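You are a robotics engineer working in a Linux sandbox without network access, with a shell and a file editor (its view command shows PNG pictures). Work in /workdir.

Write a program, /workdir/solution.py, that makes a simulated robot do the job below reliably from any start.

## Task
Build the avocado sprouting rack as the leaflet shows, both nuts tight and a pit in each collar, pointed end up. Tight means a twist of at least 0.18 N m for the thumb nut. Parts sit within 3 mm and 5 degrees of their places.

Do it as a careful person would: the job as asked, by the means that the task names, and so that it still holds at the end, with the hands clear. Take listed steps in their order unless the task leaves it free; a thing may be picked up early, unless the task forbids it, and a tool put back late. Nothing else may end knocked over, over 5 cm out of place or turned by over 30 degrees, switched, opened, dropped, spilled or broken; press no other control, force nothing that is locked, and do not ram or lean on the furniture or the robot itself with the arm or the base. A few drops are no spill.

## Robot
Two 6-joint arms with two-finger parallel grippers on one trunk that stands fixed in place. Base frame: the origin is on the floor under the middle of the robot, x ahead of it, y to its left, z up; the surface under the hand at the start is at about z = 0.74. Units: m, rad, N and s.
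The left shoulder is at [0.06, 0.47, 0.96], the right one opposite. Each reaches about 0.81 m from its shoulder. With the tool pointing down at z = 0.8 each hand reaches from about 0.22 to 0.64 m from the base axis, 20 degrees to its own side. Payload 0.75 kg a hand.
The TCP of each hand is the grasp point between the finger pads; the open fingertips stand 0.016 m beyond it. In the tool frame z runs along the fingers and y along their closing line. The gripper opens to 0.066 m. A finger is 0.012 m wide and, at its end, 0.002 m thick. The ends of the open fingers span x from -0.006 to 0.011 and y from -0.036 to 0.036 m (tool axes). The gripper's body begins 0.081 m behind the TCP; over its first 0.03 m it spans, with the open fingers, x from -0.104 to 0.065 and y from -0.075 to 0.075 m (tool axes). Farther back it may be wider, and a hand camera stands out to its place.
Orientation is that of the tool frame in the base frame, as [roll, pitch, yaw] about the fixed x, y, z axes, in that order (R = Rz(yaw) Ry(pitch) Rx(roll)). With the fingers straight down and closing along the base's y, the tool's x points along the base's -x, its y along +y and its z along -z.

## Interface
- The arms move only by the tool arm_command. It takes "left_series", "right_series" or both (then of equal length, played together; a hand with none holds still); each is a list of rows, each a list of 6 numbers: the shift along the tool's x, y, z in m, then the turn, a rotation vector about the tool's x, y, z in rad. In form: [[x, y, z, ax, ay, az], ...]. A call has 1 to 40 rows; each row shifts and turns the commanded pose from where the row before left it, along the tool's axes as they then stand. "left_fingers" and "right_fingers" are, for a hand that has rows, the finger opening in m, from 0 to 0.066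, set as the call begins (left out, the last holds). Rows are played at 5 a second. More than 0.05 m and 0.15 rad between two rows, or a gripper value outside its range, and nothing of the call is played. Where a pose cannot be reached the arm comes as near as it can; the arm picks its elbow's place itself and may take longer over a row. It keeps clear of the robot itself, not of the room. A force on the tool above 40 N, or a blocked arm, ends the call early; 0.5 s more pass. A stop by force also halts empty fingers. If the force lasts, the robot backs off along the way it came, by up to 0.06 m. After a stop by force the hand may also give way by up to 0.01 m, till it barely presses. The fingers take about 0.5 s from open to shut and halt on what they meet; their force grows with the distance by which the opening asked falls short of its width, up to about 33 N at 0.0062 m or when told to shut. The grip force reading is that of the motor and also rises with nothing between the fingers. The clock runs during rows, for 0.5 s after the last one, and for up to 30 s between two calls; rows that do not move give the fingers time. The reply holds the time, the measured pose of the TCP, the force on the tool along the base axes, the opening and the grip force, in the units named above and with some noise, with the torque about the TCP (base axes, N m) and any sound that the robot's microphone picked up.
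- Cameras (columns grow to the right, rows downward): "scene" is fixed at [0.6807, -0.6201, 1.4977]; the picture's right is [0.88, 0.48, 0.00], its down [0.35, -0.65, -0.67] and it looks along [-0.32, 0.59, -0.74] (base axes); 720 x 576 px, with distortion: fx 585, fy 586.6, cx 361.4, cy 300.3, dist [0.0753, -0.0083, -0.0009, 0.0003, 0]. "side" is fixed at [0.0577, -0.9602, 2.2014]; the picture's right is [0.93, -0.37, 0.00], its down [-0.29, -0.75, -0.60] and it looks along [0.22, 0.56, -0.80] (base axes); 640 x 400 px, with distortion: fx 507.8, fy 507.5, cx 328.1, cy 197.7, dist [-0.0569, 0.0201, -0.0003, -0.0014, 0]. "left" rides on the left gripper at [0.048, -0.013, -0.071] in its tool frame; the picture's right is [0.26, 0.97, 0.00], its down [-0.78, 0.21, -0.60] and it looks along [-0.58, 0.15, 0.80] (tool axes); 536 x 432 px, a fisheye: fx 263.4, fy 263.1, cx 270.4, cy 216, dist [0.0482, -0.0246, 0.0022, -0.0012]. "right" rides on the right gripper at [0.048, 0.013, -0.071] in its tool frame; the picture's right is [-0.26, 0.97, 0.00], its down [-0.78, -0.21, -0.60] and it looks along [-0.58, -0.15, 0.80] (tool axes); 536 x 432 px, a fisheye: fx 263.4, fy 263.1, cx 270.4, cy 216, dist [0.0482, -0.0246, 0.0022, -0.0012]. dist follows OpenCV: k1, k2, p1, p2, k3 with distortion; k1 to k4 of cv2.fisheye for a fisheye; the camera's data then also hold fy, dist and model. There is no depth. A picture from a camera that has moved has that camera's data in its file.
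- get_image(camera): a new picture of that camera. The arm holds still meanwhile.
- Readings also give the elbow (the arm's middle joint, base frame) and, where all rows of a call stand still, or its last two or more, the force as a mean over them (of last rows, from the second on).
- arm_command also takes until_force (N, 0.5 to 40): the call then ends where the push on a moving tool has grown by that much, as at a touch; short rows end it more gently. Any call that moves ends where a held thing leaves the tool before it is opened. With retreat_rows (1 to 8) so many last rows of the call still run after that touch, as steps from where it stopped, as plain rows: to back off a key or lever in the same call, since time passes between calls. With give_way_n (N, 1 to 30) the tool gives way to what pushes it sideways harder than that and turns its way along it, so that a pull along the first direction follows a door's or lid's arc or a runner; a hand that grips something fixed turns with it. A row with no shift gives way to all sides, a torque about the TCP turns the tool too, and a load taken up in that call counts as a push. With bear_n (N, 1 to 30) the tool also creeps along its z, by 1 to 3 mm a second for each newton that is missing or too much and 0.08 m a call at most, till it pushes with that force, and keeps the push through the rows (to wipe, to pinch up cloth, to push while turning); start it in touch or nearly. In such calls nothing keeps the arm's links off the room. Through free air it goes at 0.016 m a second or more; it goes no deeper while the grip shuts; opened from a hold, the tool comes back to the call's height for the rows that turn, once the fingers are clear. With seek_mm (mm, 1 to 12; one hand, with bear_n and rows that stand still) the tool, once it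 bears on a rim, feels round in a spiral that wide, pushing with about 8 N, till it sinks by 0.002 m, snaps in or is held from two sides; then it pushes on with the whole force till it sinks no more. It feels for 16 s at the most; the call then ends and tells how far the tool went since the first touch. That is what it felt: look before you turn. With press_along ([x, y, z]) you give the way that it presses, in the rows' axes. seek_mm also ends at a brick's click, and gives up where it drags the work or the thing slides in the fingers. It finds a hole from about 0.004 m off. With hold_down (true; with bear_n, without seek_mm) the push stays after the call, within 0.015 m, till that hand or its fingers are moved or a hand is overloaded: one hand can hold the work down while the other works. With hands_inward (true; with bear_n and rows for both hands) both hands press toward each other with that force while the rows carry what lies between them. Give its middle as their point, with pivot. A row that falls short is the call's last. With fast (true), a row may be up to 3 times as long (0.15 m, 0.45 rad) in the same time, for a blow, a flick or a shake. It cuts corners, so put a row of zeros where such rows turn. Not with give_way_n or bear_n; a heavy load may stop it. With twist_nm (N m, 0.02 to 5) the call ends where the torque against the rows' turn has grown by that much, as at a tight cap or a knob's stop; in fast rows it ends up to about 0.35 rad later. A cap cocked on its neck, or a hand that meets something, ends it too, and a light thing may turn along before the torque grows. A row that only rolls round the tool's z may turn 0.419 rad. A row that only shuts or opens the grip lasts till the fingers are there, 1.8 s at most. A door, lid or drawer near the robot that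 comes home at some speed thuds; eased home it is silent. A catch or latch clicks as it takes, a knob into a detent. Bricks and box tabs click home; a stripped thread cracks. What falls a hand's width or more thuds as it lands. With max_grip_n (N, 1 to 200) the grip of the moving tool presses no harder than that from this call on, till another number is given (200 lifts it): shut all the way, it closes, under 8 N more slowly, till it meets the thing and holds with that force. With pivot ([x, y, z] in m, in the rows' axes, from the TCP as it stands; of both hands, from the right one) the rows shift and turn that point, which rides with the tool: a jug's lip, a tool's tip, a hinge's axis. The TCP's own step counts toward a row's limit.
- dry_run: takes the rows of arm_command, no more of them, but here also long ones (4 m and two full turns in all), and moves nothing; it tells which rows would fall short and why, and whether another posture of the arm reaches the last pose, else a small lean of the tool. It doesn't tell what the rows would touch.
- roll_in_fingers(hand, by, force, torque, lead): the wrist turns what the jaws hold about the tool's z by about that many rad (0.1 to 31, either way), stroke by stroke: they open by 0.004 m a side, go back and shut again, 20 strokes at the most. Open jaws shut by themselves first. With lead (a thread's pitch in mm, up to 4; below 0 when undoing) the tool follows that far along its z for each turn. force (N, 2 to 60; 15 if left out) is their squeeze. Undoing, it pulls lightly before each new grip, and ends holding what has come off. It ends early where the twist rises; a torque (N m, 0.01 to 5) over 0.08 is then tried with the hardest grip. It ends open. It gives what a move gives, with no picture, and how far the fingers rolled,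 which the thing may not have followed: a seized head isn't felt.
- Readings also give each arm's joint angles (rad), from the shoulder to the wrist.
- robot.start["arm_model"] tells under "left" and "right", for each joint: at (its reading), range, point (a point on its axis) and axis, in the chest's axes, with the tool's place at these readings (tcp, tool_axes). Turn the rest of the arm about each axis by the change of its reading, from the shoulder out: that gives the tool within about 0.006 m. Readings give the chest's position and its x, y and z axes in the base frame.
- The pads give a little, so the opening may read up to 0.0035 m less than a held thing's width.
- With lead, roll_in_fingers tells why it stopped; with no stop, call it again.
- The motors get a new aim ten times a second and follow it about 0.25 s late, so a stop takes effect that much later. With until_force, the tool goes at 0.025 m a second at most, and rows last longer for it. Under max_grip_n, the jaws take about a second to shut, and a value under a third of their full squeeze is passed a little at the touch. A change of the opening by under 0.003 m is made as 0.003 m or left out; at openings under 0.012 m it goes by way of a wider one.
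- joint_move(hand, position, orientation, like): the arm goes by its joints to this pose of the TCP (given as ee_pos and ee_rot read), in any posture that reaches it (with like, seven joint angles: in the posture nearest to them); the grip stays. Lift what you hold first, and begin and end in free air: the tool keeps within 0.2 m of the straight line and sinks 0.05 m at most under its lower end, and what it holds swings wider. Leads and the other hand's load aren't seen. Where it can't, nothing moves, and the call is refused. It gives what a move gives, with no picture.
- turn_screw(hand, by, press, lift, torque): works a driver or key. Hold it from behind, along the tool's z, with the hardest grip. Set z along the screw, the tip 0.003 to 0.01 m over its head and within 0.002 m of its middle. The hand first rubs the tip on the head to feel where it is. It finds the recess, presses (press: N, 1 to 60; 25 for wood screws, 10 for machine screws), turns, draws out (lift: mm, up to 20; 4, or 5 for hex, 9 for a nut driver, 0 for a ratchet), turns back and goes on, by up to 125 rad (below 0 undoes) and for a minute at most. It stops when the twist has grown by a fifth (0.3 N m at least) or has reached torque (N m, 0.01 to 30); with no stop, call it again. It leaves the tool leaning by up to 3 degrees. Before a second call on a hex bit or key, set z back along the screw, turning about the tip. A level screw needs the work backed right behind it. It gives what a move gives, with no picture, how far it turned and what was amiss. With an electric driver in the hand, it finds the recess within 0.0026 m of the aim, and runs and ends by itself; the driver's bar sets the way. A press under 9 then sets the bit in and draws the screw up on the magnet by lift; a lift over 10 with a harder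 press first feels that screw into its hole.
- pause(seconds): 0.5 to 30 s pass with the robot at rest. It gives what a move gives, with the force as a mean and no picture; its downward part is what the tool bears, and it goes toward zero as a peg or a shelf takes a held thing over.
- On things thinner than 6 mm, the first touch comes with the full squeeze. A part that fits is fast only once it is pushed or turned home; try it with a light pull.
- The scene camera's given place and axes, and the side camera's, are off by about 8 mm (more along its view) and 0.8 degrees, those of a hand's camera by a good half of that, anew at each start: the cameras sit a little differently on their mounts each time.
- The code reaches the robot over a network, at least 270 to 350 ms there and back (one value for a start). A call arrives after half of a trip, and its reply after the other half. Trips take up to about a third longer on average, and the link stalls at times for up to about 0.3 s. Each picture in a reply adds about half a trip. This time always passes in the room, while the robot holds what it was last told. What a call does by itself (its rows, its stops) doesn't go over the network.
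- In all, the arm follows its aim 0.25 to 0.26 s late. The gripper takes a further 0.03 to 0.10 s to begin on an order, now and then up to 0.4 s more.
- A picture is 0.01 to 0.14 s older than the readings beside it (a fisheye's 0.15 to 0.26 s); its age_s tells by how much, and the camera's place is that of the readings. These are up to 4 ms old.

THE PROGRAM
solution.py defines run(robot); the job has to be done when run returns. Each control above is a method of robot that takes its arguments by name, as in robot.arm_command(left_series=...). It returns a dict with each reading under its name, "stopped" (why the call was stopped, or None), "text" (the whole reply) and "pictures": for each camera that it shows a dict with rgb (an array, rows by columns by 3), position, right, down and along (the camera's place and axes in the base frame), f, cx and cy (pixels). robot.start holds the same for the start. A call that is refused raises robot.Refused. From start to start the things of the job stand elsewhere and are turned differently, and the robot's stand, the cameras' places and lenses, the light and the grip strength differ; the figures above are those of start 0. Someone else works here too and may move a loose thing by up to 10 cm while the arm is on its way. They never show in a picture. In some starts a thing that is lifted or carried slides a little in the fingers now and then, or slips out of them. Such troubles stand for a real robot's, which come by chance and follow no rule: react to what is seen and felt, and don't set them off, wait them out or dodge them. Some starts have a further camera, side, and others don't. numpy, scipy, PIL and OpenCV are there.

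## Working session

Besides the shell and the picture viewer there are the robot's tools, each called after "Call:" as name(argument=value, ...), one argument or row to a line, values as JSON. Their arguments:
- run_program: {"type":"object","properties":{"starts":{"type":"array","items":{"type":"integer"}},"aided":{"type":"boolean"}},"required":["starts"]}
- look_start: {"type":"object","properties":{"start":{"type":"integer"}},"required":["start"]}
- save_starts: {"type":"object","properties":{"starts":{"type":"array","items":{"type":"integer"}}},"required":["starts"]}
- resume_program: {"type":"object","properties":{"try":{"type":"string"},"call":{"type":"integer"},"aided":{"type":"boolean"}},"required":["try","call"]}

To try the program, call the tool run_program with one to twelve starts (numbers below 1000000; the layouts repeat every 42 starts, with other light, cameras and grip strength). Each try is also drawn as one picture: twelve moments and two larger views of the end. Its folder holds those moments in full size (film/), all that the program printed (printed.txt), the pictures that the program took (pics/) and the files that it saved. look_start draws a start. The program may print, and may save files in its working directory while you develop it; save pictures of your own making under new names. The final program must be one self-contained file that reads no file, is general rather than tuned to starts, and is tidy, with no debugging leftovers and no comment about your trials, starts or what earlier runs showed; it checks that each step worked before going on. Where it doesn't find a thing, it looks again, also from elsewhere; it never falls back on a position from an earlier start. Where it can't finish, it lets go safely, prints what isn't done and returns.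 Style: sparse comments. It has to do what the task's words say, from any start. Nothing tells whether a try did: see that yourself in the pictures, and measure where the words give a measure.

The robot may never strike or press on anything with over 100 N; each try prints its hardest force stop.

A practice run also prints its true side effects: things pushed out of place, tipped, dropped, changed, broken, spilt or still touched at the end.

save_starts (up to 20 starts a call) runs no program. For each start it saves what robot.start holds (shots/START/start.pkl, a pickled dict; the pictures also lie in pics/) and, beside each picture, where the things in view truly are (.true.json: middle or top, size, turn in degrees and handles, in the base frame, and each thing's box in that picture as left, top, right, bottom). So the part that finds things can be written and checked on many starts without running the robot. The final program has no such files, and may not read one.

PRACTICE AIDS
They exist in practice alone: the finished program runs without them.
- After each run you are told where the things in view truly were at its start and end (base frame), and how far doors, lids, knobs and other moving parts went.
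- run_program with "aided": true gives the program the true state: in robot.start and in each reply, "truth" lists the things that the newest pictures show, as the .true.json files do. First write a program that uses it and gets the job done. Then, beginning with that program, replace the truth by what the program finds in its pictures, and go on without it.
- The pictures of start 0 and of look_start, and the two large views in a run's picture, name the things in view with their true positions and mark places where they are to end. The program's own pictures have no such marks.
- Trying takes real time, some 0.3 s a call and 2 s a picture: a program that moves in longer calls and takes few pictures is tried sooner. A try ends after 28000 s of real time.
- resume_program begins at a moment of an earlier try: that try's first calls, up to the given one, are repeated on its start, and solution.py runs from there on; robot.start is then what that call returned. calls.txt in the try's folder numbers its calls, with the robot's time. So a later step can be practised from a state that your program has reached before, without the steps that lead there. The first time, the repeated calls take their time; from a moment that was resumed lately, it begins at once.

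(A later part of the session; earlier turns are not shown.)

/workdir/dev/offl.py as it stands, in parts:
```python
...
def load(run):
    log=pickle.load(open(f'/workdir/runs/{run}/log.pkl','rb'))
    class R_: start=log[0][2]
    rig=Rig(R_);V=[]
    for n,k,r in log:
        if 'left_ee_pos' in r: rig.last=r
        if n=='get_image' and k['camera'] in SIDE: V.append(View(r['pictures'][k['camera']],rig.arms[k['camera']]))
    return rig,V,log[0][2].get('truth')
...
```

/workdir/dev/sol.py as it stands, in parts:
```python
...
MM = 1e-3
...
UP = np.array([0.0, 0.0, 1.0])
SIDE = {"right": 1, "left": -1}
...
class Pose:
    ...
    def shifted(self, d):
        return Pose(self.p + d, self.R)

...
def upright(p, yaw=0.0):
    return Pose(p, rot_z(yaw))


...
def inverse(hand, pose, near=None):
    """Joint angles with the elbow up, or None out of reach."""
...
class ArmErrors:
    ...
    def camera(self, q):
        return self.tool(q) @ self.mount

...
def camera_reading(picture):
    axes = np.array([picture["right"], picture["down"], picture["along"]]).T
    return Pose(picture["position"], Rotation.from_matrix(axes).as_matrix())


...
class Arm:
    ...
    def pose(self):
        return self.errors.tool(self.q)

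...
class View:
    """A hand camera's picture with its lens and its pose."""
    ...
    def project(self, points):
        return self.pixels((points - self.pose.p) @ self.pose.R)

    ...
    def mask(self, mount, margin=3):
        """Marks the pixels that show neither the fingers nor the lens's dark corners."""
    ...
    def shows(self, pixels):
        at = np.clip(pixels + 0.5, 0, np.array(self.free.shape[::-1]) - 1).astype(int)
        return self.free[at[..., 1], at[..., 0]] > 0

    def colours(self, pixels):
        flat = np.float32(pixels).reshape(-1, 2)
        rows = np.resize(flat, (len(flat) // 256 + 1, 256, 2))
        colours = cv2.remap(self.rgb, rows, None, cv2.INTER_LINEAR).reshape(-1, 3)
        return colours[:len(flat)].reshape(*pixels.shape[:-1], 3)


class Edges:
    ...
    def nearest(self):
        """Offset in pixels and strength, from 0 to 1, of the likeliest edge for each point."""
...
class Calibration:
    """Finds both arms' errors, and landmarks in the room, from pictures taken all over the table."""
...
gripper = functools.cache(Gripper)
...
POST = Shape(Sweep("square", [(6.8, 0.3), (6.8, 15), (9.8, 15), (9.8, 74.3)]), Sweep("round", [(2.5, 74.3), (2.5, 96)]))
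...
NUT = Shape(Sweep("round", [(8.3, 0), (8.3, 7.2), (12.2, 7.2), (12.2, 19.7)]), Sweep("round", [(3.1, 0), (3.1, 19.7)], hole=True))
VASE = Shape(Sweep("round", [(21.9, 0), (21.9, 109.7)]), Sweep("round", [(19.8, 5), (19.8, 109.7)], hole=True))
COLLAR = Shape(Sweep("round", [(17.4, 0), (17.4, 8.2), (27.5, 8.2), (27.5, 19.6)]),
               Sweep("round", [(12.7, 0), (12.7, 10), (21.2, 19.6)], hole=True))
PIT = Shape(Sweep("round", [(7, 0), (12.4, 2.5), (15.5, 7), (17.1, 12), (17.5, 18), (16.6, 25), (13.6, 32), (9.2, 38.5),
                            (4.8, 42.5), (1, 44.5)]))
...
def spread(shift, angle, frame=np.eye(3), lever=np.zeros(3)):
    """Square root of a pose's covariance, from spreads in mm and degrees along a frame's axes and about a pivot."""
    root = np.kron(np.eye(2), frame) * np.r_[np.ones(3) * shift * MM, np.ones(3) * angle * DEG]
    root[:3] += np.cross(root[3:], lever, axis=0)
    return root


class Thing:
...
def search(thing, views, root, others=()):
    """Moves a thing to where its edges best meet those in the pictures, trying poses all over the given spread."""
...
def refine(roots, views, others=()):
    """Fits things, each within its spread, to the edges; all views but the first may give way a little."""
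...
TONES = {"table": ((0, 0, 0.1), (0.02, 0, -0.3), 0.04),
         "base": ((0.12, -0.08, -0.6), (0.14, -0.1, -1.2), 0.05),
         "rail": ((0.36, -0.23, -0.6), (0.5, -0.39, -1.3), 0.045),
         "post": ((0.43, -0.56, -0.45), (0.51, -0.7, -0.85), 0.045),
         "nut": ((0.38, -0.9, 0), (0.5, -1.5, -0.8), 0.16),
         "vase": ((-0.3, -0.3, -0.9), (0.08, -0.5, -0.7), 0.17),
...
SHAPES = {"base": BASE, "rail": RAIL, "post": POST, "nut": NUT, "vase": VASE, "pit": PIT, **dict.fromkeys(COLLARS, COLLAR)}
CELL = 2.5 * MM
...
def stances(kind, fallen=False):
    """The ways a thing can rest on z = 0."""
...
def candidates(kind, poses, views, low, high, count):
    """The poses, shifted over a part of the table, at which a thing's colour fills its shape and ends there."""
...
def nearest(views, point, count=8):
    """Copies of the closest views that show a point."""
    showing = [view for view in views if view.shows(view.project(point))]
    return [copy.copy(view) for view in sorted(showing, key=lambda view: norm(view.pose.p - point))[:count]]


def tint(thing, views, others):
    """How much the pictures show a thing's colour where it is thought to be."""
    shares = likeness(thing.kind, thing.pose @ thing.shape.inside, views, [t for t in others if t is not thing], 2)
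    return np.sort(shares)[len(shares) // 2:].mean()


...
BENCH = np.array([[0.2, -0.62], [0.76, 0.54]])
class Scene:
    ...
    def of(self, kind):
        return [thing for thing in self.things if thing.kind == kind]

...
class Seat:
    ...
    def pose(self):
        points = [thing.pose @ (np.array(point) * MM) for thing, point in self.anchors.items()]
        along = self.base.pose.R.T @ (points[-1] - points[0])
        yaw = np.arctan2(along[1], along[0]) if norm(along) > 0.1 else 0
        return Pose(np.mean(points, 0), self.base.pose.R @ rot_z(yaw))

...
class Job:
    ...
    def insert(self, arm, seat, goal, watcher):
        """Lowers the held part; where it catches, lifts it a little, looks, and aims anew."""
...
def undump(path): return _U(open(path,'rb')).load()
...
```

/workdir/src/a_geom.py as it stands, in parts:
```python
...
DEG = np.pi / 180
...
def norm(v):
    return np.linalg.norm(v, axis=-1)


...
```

View /workdir/tmp/a.png

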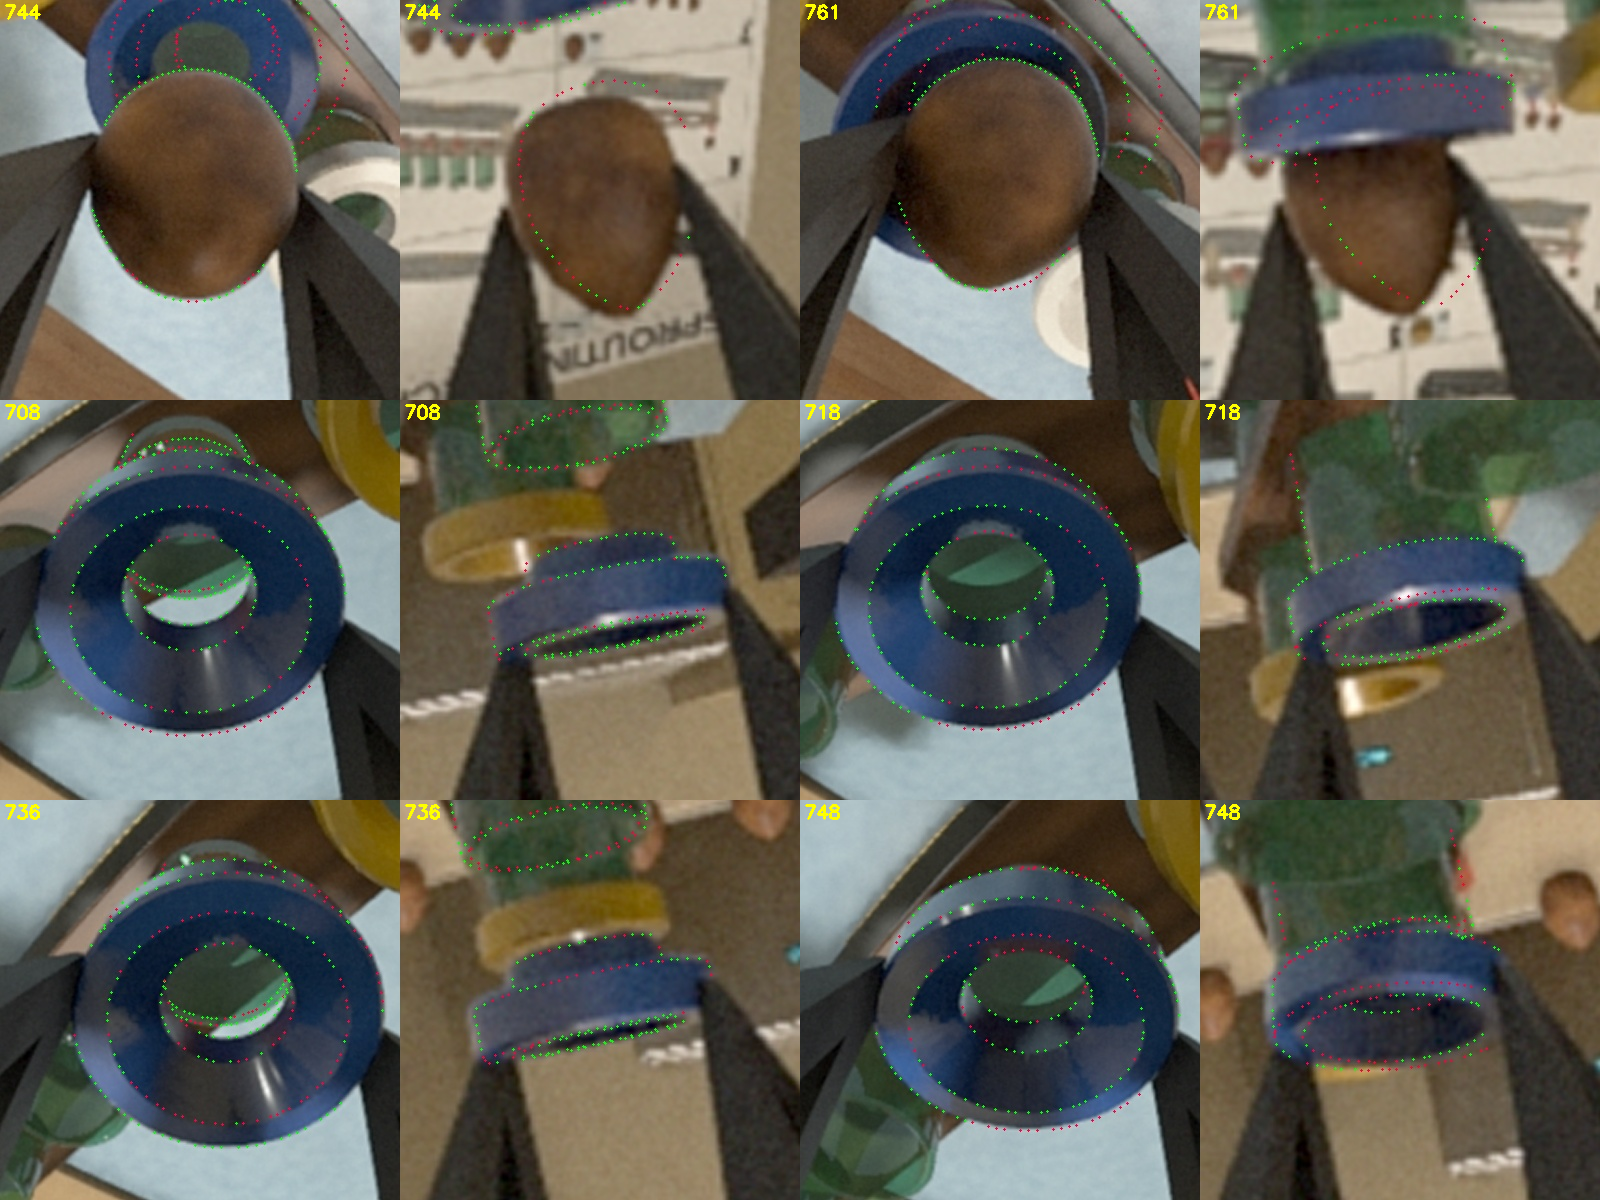

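```bash
cd /workdir; cat runs/029_start4/out.txt | grep -v "settled\|shut\|align" | cut -c1-190 | sed -n 1,200p | grep -v "fit#.* \(yellow\|blue\|white\|red\|pit\|vase\|nut\|rail\|base\) [^|]*$" | grep -v "route.*rows" | head -50; python3 - <<'E'
import json,glob
f=sorted(glob.glob('/workdir/shots/0/pics/000_left.true.json'))[0]
print([t for t in json.load(open(f))['things'] if 'pit' in t['name']][:2])
E
```

```text
--- checkpoint 68 t=157.6 real=198
pick post by right cost 4.3 tilt 0 heading -4
      fit#71 post 0.62/101/0.89 [-0.8 0.3 0.5] [-0.3 -0.0 -0.2]
  deliver post by right to [310.  -0. 737.] cost 4.3
   [#82 arm_command] stopped in row 33 (right hand): the held thing left the tool; the commanded pose is now the measured one ['heard: thud', 'stopped in row 33 (right hand): the held thing 
TROUBLE the right arm stopped in row 33 (right hand): the held thing left the tool; the commanded pose is now the measured one
   lost post [311.  -0. 805.] 0.6216804756607011 101 0.8936937351251882
      fit#156 post 0.64/369/0.87 [0.2 0.7 0.3] [0.2 0.0 0.2]
   found post [ 602. -551.  750.] 90 0.42956181570925467 0.5860070025799118
--- checkpoint 156 t=443.7 real=417
pick post by right cost 4.3 tilt 0 heading -4
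      fit#159 post 0.60/124/0.90 [-1.2 -0.5 0.5] [0.0 -0.1 0.1]
  deliver post by right to [310.  -0. 737.] cost 4.3
      fit#172 post 0.33/128/0.20 [-0.2 -0.5 1.0] [5.3 -0.6 0.6]
      fit#172 post 0.41/127/0.19 [-0.2 -0.8 -1.6] [6.9 -0.7 0.3]
      fit#172 post 0.42/122/0.18 [-0.0 -1.5 -0.7] [7.4 -0.5 0.0]
    sunk to -2: [-2.6 -0.8 -1.1] 3.9 [-2.0, -3.8, 3.6]
      fit#180 post 0.15/121/0.38 [1.9 1.4 1.2] [1.5 -0.3 -2.1]
TROUBLE the post is not where it should be
   lost post [310.  -0. 737.] 0.1484370186756395 121 0.37930091730447485
   found post [325. -25. 750.] 89 0.7977339206188083 0.7187759412383771
--- checkpoint 192 t=552.0 real=493
TROUBLE no hand can bring a post to its place
      fit#204 post 0.84/223/0.81 [-0.5 0.6 -1.3] [0.3 0.1 -0.5]
--- checkpoint 204 t=603.7 real=522
TROUBLE no hand can bring a post to its place
      fit#216 post 0.81/201/0.77 [0.2 0.1 0.1] [-0.0 -0.1 0.4]
--- checkpoint 216 t=652.0 real=552
TROUBLE no hand can bring a post to its place
      fit#228 post 0.80/195/0.82 [-0.2 -0.2 0.1] [0.1 0.1 -0.2]
--- checkpoint 228 t=701.3 real=584
TROUBLE no hand can bring a post to its place
Traceback (most recent call last):
  File "solution.py", line 1807, in run
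    try: job.build()
         ~~~~~~~~~^^
  File "solution.py", line 1734, in build
    raise trouble or Failed('too many troubles')
  File "solution.py", line 1728, in build
    if not self.advance():
           ~~~~~~~~~~~~^^
  File "solution.py", line 1696, in advance
    self.bring(name, seat)
    ~~~~~~~~~~^^^^^^^^^^^^
  File "solution.py", line 1618, in bring
    raise Failed(f"no hand can bring a {name[0]} to its place")
<run_path>.Failed: no hand can bring a post to its place

[{'name': 'yellow pit collar', 'centre': [0.503, 0.206, 0.754], 'size': [0.056, 0.056, 0.02], 'yaw': 115.0, 'tilt': 0, 'foot_top_z': [0.744, 0.764], 'box': [241, 197, 277, 229]}, {'name': 'avocado pit', 'centre': [0.358, 0.332, 0.766], 'size': [0.036, 0.036, 0.045], 'yaw': -5.0, 'tilt': 0, 'foot_top_z': [0.744, 0.789], 'box': [357, 143, 384, 170]}]
```

View /workdir/runs/029_start4/film.png

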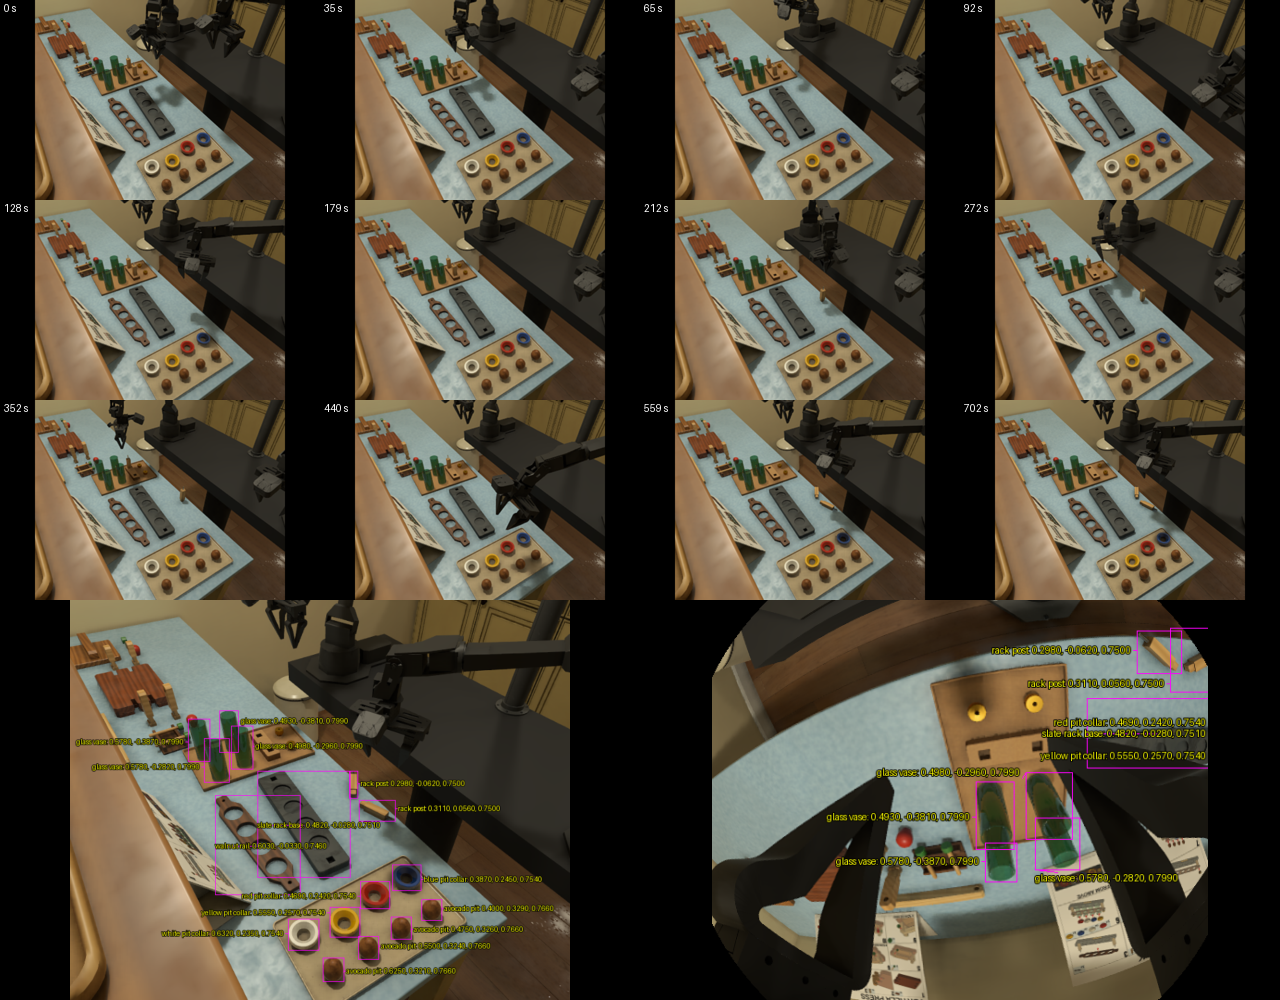

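```bash
cd /workdir; ls runs/029_start4/pics | head -8; ls runs/029_start4/pics | wc -l; cat runs/029_start4/pics/$(ls runs/029_start4/pics | grep json | sed -n 50p); echo; sed -n 80,90p runs/029_start4/calls.txt | cut -c1-200; ls runs/029_start4/pics | tail -5; du -sh runs/029_start11/*
```

```text
000_left.json
000_left.png
000_right.json
000_right.png
000_scene.json
000_scene.png
000_side.json
000_side.png
176
{"position": [0.314, -0.1544, 1.0259], "right": [0.9637, -0.2611, -0.0557], "down": [-0.1846, -0.8023, 0.5677], "along": [-0.1928, -0.5367, -0.8214], "f": 263.4, "cx": 270.4, "cy": 216.0, "fy": 263.1, "dist": [0.0482, -0.0246, 0.0022, -0.0012], "model": "fisheye", "age_s": 0.238}
80 197.8 s arm_command
81 200.0 s arm_command
82 207.7 s arm_command
83 209.1 s arm_command
84 211.8 s arm_command
85 213.2 s arm_command
86 216.5 s arm_command
87 216.9 s get_image
88 225.5 s arm_command
89 226.1 s get_image
90 232.3 s arm_command
265_right.png
268_left.json
268_left.png
270_left.json
270_left.png
740K	runs/029_start11/calls.log
44K	runs/029_start11/calls.txt
14M	runs/029_start11/ck
2.9M	runs/029_start11/film
1.4M	runs/029_start11/film.png
88K	runs/029_start11/out.txt
410M	runs/029_start11/ov
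144M	runs/029_start11/pics
4.0K	runs/029_start11/printed.txt
340K	runs/029_start11/servo.log
88K	runs/029_start11/solution.py
```

```bash
cd /workdir/dev; cat > pv.py <<'E'
"""views of a run from its pics folder"""
from offl import *
import sol,glob,json,os
def ck(run,n=None):
    fs=sorted(glob.glob(f'/workdir/runs/{run}/ck/*.pkl'),key=lambda f:int(os.path.basename(f)[:-4]))
    return undump([f for f in fs if n is None or int(os.path.basename(f)[:-4])<=n][-1])
def views(run,a,b,job,width=.066):
    d=f'/workdir/runs/{run}'
    calls=[int(l.split()[0]) for l in open(d+'/calls.txt') if 'get_image' in l]
    files=sorted((f for f in glob.glob(d+'/pics/*.png') if not os.path.basename(f).startswith('000_')),key=lambda f:int(os.path.basename(f).split('_')[0]))
    assert len(calls)==len(files),(len(calls),len(files))
    V=[]
    for n,f in zip(calls,files):
        if a<=n<=b:
            hand=f[:-4].split('_')[-1]
            if hand not in SIDE: continue
            p=json.load(open(f[:-4]+'.json'));p['rgb']=cv2.imread(f)[...,::-1];arm=job.arms[hand]
            job.rig.last[hand+'_grip_width']=width
            v=View(p,arm);v.q=inverse(hand,camera_reading(p)@arm.errors.nominal_mount.inv);v.pose=arm.errors.camera(v.q);v.n=n
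            v.blocked=Thing('hand',gripper(66),Pose([0,0,5]));V.append(v)
    return V
E
cat > /tmp/q2.py <<'E'
import sys;sys.path.insert(0,'/workdir/dev')
from pv import *
run='029_start4';job=ck(run,156);S=job.scene;V=views(run,83,156,job);print(len(V),S.table)
S.things=[t for t in S.things if not(t.kind=='post' and t.pose.lean>1)]
for k in (4,12,32):
  for dz in (4,0):
    poses=[p.shifted(UP*(S.table+dz*MM)) for p in stances('post')]
    print(k,dz,[(round(s,2),(p.p/MM).round()) for s,p in candidates('post',poses,V[:k],*BENCH,6)])
T=[]
th=Thing('post',POST,upright([.31,0,S.table]))
for v in V[:4]: T.append((255*(v.rgb/255)**.7).astype(np.uint8))
cv2.imwrite('/workdir/tmp/a.png',np.vstack([np.hstack(T[:2]),np.hstack(T[2:])])[...,::-1])
E
python3 /tmp/q2.py
```

```text
32 0.7373575390172336
4 4 [(np.float64(0.4), array([ 415., -378.,  741.])), (np.float64(0.24), array([ 410., -360.,  741.])), (np.float64(0.17), array([ 395., -318.,  741.])), (np.float64(0.08), array([ 388., -273.,  741.])), (np.float64(0.06), array([ 445., -335.,  741.])), (np.float64(0.06), array([310.,  -0., 741.]))]
4 0 [(np.float64(0.47), array([ 418., -383.,  737.])), (np.float64(0.23), array([ 413., -365.,  737.])), (np.float64(0.15), array([ 398., -323.,  737.])), (np.float64(0.07), array([308.,  -0., 737.])), (np.float64(0.07), array([ 553., -308.,  737.])), (np.float64(0.06), array([ 448., -340.,  737.]))]
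12 4 [(np.float64(0.4), array([ 413., -373.,  741.])), (np.float64(0.14), array([ 395., -318.,  741.])), (np.float64(0.1), array([ 420., -390.,  741.])), (np.float64(0.07), array([310.,  -0., 741.])), (np.float64(0.07), array([465., 307., 741.])), (np.float64(0.06), array([ 395., -338.,  741.]))]
12 0 [(np.float64(0.4), array([ 415., -380.,  737.])), (np.float64(0.14), array([ 405., -365.,  737.])), (np.float64(0.13), array([ 398., -320.,  737.])), (np.float64(0.1), array([ 398., -340.,  737.])), (np.float64(0.08), array([ 425., -395.,  737.])), (np.float64(0.07), array([310.,  -0., 737.]))]
32 4 [(np.float64(0.36), array([ 410., -375.,  741.])), (np.float64(0.11), array([ 428., -380.,  741.])), (np.float64(0.07), array([310.,  -0., 741.])), (np.float64(0.07), array([ 315., -363.,  741.])), (np.float64(0.07), array([ 533., -388.,  741.])), (np.float64(0.06), array([ 605., -483.,  741.]))]
32 0 [(np.float64(0.41), array([ 413., -375.,  737.])), (np.float64(0.08), array([ 428., -385.,  737.])), (np.float64(0.07), array([310.,  -0., 737.])), (np.float64(0.07), array([ 535., -390.,  737.])), (np.float64(0.07), array([ 315., -353.,  737.])), (np.float64(0.06), array([ 605., -535.,  737.]))]
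```

View /workdir/tmp/a.png

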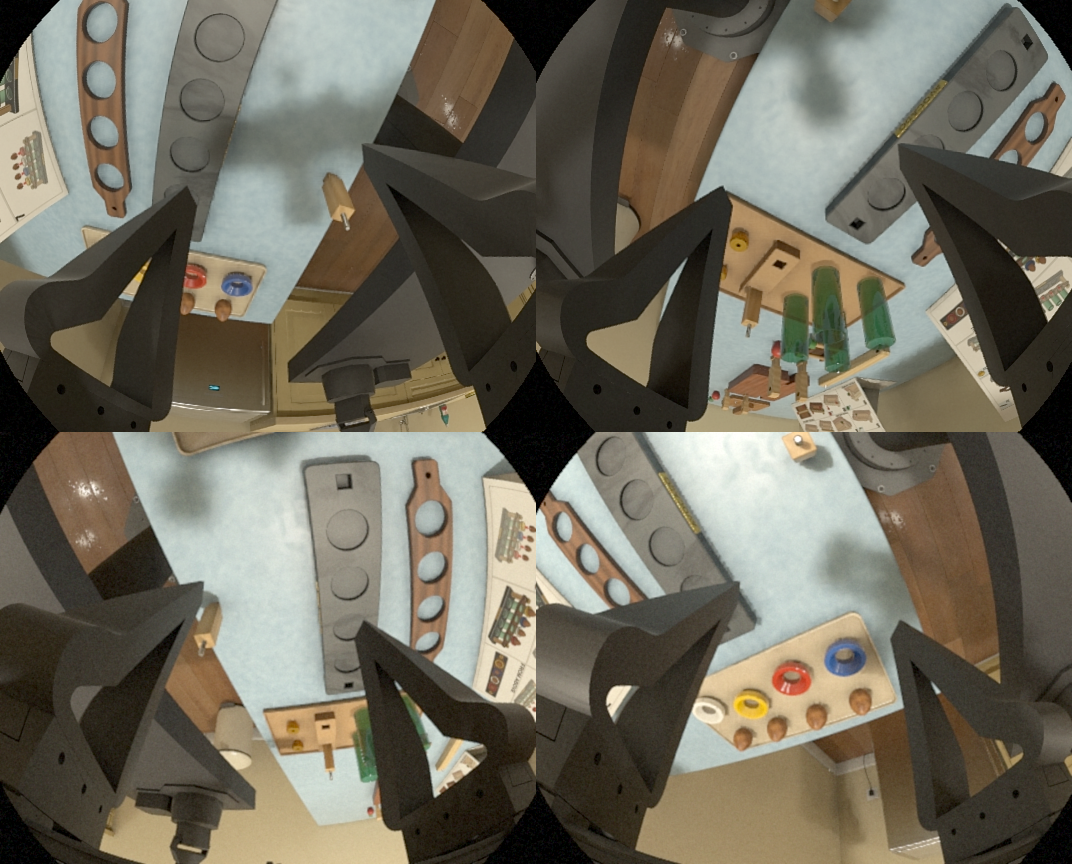

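```bash
cd /workdir; cat > dev/fitstat.py <<'E'
import sys,re,glob,numpy as np,collections
D=collections.defaultdict(list)
for f in glob.glob(f'/workdir/runs/{sys.argv[1]}_start*/out.txt'):
    ctx=''
    for l in open(f):
        if l.startswith('pick'): ctx='pick'
        if l.startswith('tighten'): ctx='tight'
        if 'deliver' in l: ctx='spot' if float(l.split()[-1])>4 and ' 7' in l.split('[')[1][-22:] and abs(float(l.split('[')[1].split()[0])-330)<50 else 'seat'
        if 'TROUBLE' in l: break
        if 'fit#' in l:
            for k,s,n,t in re.findall(r'(\w+) ([\d.]+)/(\d+)/([\d.]+)',l): D[k,ctx].append((float(s),int(n),float(t)))
for k in sorted(D):
    a=np.array(D[k]);print(k,len(a),'support',np.percentile(a[:,0],[0,5,50]).round(2),'seen',np.percentile(a[:,1],[0,5,50]).round(),'tint',np.percentile(a[:,2],[0,5,50]).round(2))
E
python3 dev/fitstat.py 029; cat > /tmp/q3.py <<'E'
import sys;sys.path.insert(0,'/workdir/dev')
from pv import *
run='029_start4';job=ck(run,156);S=job.scene;V=views(run,83,156,job)
S.things=[t for t in S.things if not(t.kind=='post' and t.pose.lean>1)]
th=Thing('post',POST,upright([.31,0,S.table]));W=nearest(V[:12],th.middle)
for yaw in (0,30,60):
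    th.pose=upright([.31,0,S.table],yaw*DEG);search(th,W,spread([7,7,4],[.5,.5,8]),S.things);refine({th:spread(3,[1,1,3])},W,S.things);print(th.pose.p,th.support,th.seen,tint(th,W,S.things))
for v in W:
    px=v.project(th.pose@th.shape.inside);c=v.colours(px[v.shows(px)]);l=np.log((c+8)/(v.white+8));print(np.median(l[:,[0,2,1]]-l[:,1:2]*[1,1,0],0),v.white)
print(TONES['post'])
E
python3 /tmp/q3.py
```

```text
('base', 'seat') 289 support [0.48 0.54 0.61] seen [126. 177. 298.] tint [0.16 0.47 0.7 ]
('blue', 'pick') 7 support [0.56 0.58 0.68] seen [207. 207. 213.] tint [0.53 0.63 0.89]
('blue', 'seat') 113 support [0.27 0.43 0.64] seen [207. 221. 255.] tint [0.37 0.4  0.72]
('nut', 'pick') 20 support [0.6  0.61 0.7 ] seen [94. 94. 96.] tint [0.1  0.14 0.74]
('nut', 'seat') 171 support [0.4  0.5  0.71] seen [ 73. 107. 132.] tint [0.3  0.38 0.63]
('nut', 'spot') 4 support [0.62 0.62 0.66] seen [76. 76. 86.] tint [0.19 0.24 0.68]
('nut', 'tight') 156 support [0.33 0.45 0.62] seen [ 93.  95. 106.] tint [0.35 0.46 0.74]
('pit', 'pick') 19 support [0.59 0.64 0.8 ] seen [75. 76. 83.] tint [0.71 0.77 0.89]
('pit', 'seat') 179 support [0.46 0.59 0.71] seen [ 85.  96. 116.] tint [0.44 0.49 0.67]
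('pit', 'spot') 6 support [0.73 0.74 0.81] seen [74. 76. 88.] tint [0.48 0.54 0.78]
('post', 'pick') 32 support [0.51 0.56 0.64] seen [ 98.  98. 121.] tint [0.26 0.34 0.86]
('post', 'seat') 382 support [0.45 0.56 0.7 ] seen [ 50.  71. 137.] tint [0.   0.22 0.59]
('post', 'spot') 24 support [0.5  0.52 0.56] seen [125. 127. 132.] tint [0.28 0.28 0.4 ]
('rail', 'pick') 11 support [0.06 0.42 0.83] seen [242. 242. 245.] tint [0.   0.32 0.8 ]
('rail', 'seat') 200 support [0.61 0.66 0.73] seen [205. 268. 354.] tint [0.3  0.54 0.75]
('red', 'pick') 9 support [0.62 0.62 0.65] seen [209. 213. 219.] tint [0.83 0.83 0.89]
('red', 'seat') 25 support [0.52 0.55 0.62] seen [217. 233. 328.] tint [0.48 0.52 0.65]
('red', 'spot') 6 support [0.62 0.62 0.66] seen [209. 210. 214.] tint [0.42 0.48 0.72]
('vase', 'pick') 25 support [0.54 0.58 0.65] seen [189. 192. 211.] tint [0.23 0.56 0.76]
('vase', 'seat') 293 support [0.   0.43 0.55] seen [  0.  26. 246.] tint [0.07 0.2  0.66]
('vase', 'spot') 2 support [0.62 0.62 0.66] seen [193. 194. 208.] tint [0.72 0.72 0.72]
('white', 'pick') 6 support [0.51 0.52 0.56] seen [198. 200. 208.] tint [0.67 0.73 0.94]
('white', 'seat') 111 support [0.53 0.56 0.65] seen [186. 204. 251.] tint [0.34 0.39 0.6 ]
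('white', 'spot') 2 support [0.58 0.58 0.62] seen [178. 179. 192.] tint [0.94 0.94 0.95]
('yellow', 'pick') 8 support [0.54 0.54 0.64] seen [210. 212. 218.] tint [0.7  0.76 0.9 ]
('yellow', 'seat') 65 support [0.47 0.54 0.61] seen [216. 221. 330.] tint [0.51 0.53 0.68]
[0.31 0.   0.74] 0.7630757835664043 688 0.34498127806321904
[0.31 0.   0.74] 0.4994493609164276 705 0.3390859798078759
[0.31 0.   0.74] 0.7595757091548416 690 0.3663923409849652
[ 0.42 -0.56 -0.78] [128.44 145.08 142.19]
[ 0.3  -0.35 -0.12] [183.02 198.96 190.85]
[ 0.38 -0.48 -0.52] [128.44 145.08 142.19]
[ 0.3  -0.4  -0.79] [183.02 198.96 190.85]
[ 0.38 -0.48 -0.52] [128.44 145.08 142.19]
[ 0.3  -0.41 -0.82] [183.02 198.96 190.85]
[ 0.38 -0.46 -0.48] [128.44 145.08 142.19]
[ 0.28 -0.36 -0.58] [183.02 198.96 190.85]
((0.43, -0.56, -0.45), (0.51, -0.7, -0.85), 0.045)
```

```bash
cd /workdir; cat > /tmp/q4.py <<'E'
import sys;sys.path.insert(0,'/workdir/dev')
from pv import *
import json
def one(s):
    run=f'029_start{s}';job=ck(run,70);S=job.scene;V=views(run,0,68,job)
    for a in job.arms.values(): a.errors.x[:]=0
    for v in V: v.mask(job.arms[v.hand].errors.mount)
    c=Calibration(V,{h:a.errors for h,a in job.arms.items()});L=c.points
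    ij=((L[:,:2]-BENCH[0])/CELL).astype(int);ok=((ij>=0)&(ij<S.bare.shape)).all(1);ok[ok]=S.bare[tuple(ij[ok].T)]>0;ok&=abs(L[:,2]-S.table)<.008
    P=L[ok];A=np.c_[np.ones(len(P)),P[:,:2]-[.45,0]];w=np.ones(len(P))
    for _ in range(8):
        x=np.linalg.lstsq(A*w[:,None],P[:,2]*w,rcond=None)[0];r=P[:,2]-A@x;w=1/np.sqrt(1+(r/.0007)**2)
    T=[t for c in ('scene','left','right') for t in json.load(open(f'/workdir/shots/{s}/pics/000_{c}.true.json'))['things']]
    E=[(t.pose.p,min(T,key=lambda u:norm(np.array(u['centre'][:2])-t.pose.p[:2])),t.kind) for t in S.things if t.shape in (COLLAR,PIT,VASE,NUT)]
    sl=[np.polyfit([e[0][0] for e in E if SHAPES[e[2]] is sh],[e[0][2] for e in E if SHAPES[e[2]] is sh],1)[0]/DEG for sh in (COLLAR,PIT)]
    n=S.of('base')[0].pose.R[:,2];nr=S.of('rail')[0].pose.R[:,2]
    return f'{s} n={len(P)} z={x[0]/MM:.1f} base z {S.table/MM:.1f} plane slope {(x[1:]/DEG).round(2)} mad {np.median(abs(r))/MM:.2f} base slope {(-n[:2]/DEG).round(2)} rail {(-nr[:2]/DEG).round(2)} collars/pits x-slope {np.round(sl,2)} posts {[(-t.pose.R[:2,2]/DEG).round(1) for t in S.of("post")]}'
from multiprocessing import Pool
for r in Pool(2).imap(one,range(12)): print(r,flush=True)
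E
OMP_NUM_THREADS=1 python3 /tmp/q4.py
```

```text
0 n=24 z=740.9 base z 739.1 plane slope [0.58 0.15] mad 2.09 base slope [0.25 0.13] rail [0.21 0.23] collars/pits x-slope [-0.07 -0.01] posts [array([0.2, 0.5]), array([ 0.4, -0. ])]
1 n=20 z=741.1 base z 739.7 plane slope [-0.2   0.33] mad 1.42 base slope [-0.7   0.06] rail [-0.12  0.11] collars/pits x-slope [-0.24 -0.21] posts [array([-0. ,  0.2]), array([0.1, 0. ])]
2 n=23 z=741.7 base z 740.9 plane slope [0.55 0.46] mad 0.89 base slope [-0.19 -0.03] rail [0.15 0.04] collars/pits x-slope [0.02 0.1 ] posts [array([0.2, 0.3]), array([-0.1,  0. ])]
3 n=19 z=736.8 base z 737.1 plane slope [-0.19 -0.1 ] mad 2.33 base slope [-0.23  0.05] rail [-0.09  0.08] collars/pits x-slope [-0.42 -0.34] posts [array([-0.5,  0.2]), array([-0.5, -0.1])]
4 n=16 z=742.1 base z 737.4 plane slope [-0.72  0.22] mad 0.63 base slope [-0.8   0.11] rail [-0.33  0.12] collars/pits x-slope [-0.15 -0.54] posts [array([-0.3,  0. ]), array([-0.4,  0.2])]
5 n=20 z=740.1 base z 738.0 plane slope [ 1.01 -0.35] mad 2.86 base slope [-0.37 -0.17] rail [-0.35 -0.01] collars/pits x-slope [-0.52 -0.09] posts [array([-0.4,  0. ]), array([-0.2,  0.3])]
6 n=13 z=735.9 base z 737.2 plane slope [ 2.83 -0.45] mad 0.86 base slope [-0.41 -0.02] rail [-0.58 -0.12] collars/pits x-slope [-0.33 -0.32] posts [array([-0.2, -0. ]), array([-0.3, -0.1])]
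7 n=10 z=744.3 base z 742.0 plane slope [-0.29 -0.97] mad 1.40 base slope [-0.4   0.03] rail [ 0.28 -0.03] collars/pits x-slope [0.4  0.05] posts [array([0.4, 0.1]), array([0. , 0.1])]
8 n=24 z=743.7 base z 738.5 plane slope [-1.21 -0.59] mad 1.27 base slope [-0.34 -0.31] rail [ 0.03 -0.23] collars/pits x-slope [-0.31 -0.27] posts [array([ 0.1, -0. ]), array([-0.2,  0.1])]
9 n=22 z=740.2 base z 739.0 plane slope [-0.14  0.08] mad 2.43 base slope [-0.65 -0.25] rail [-0.26 -0.27] collars/pits x-slope [-0.13 -0.46] posts [array([-0.1,  0.2]), array([-0.1, -0.1])]
10 n=19 z=741.9 base z 740.3 plane slope [ 0.57 -0.  ] mad 0.98 base slope [-0.05 -0.12] rail [ 0.23 -0.15] collars/pits x-slope [-0.16 -0.13] posts [array([ 0.1, -0.2]), array([ 0.2, -0.3])]
11 n=23 z=739.3 base z 739.5 plane slope [ 0.84 -0.52] mad 1.29 base slope [-0.92 -0.12] rail [-0.17 -0.12] collars/pits x-slope [-0.35 -0.62] posts [array([-0.2,  0.1]), array([-0. ,  0.1])]
```

```bash
cd /workdir && ls && wc -l src/*
```

```text
cache
dev
pics
runs
shots
solution.py
src
start0
tmp
  183 src/a_geom.py
   43 src/b_errors.py
  150 src/c_arm.py
  111 src/d_view.py
  150 src/e_slam.py
  121 src/f_shapes.py
   21 src/f_shapez.py
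  104 src/g_fit.py
  129 src/h_find.py
  160 src/i_scene.py
  190 src/j_plan.py
  372 src/k_job.py
 1734 total
```

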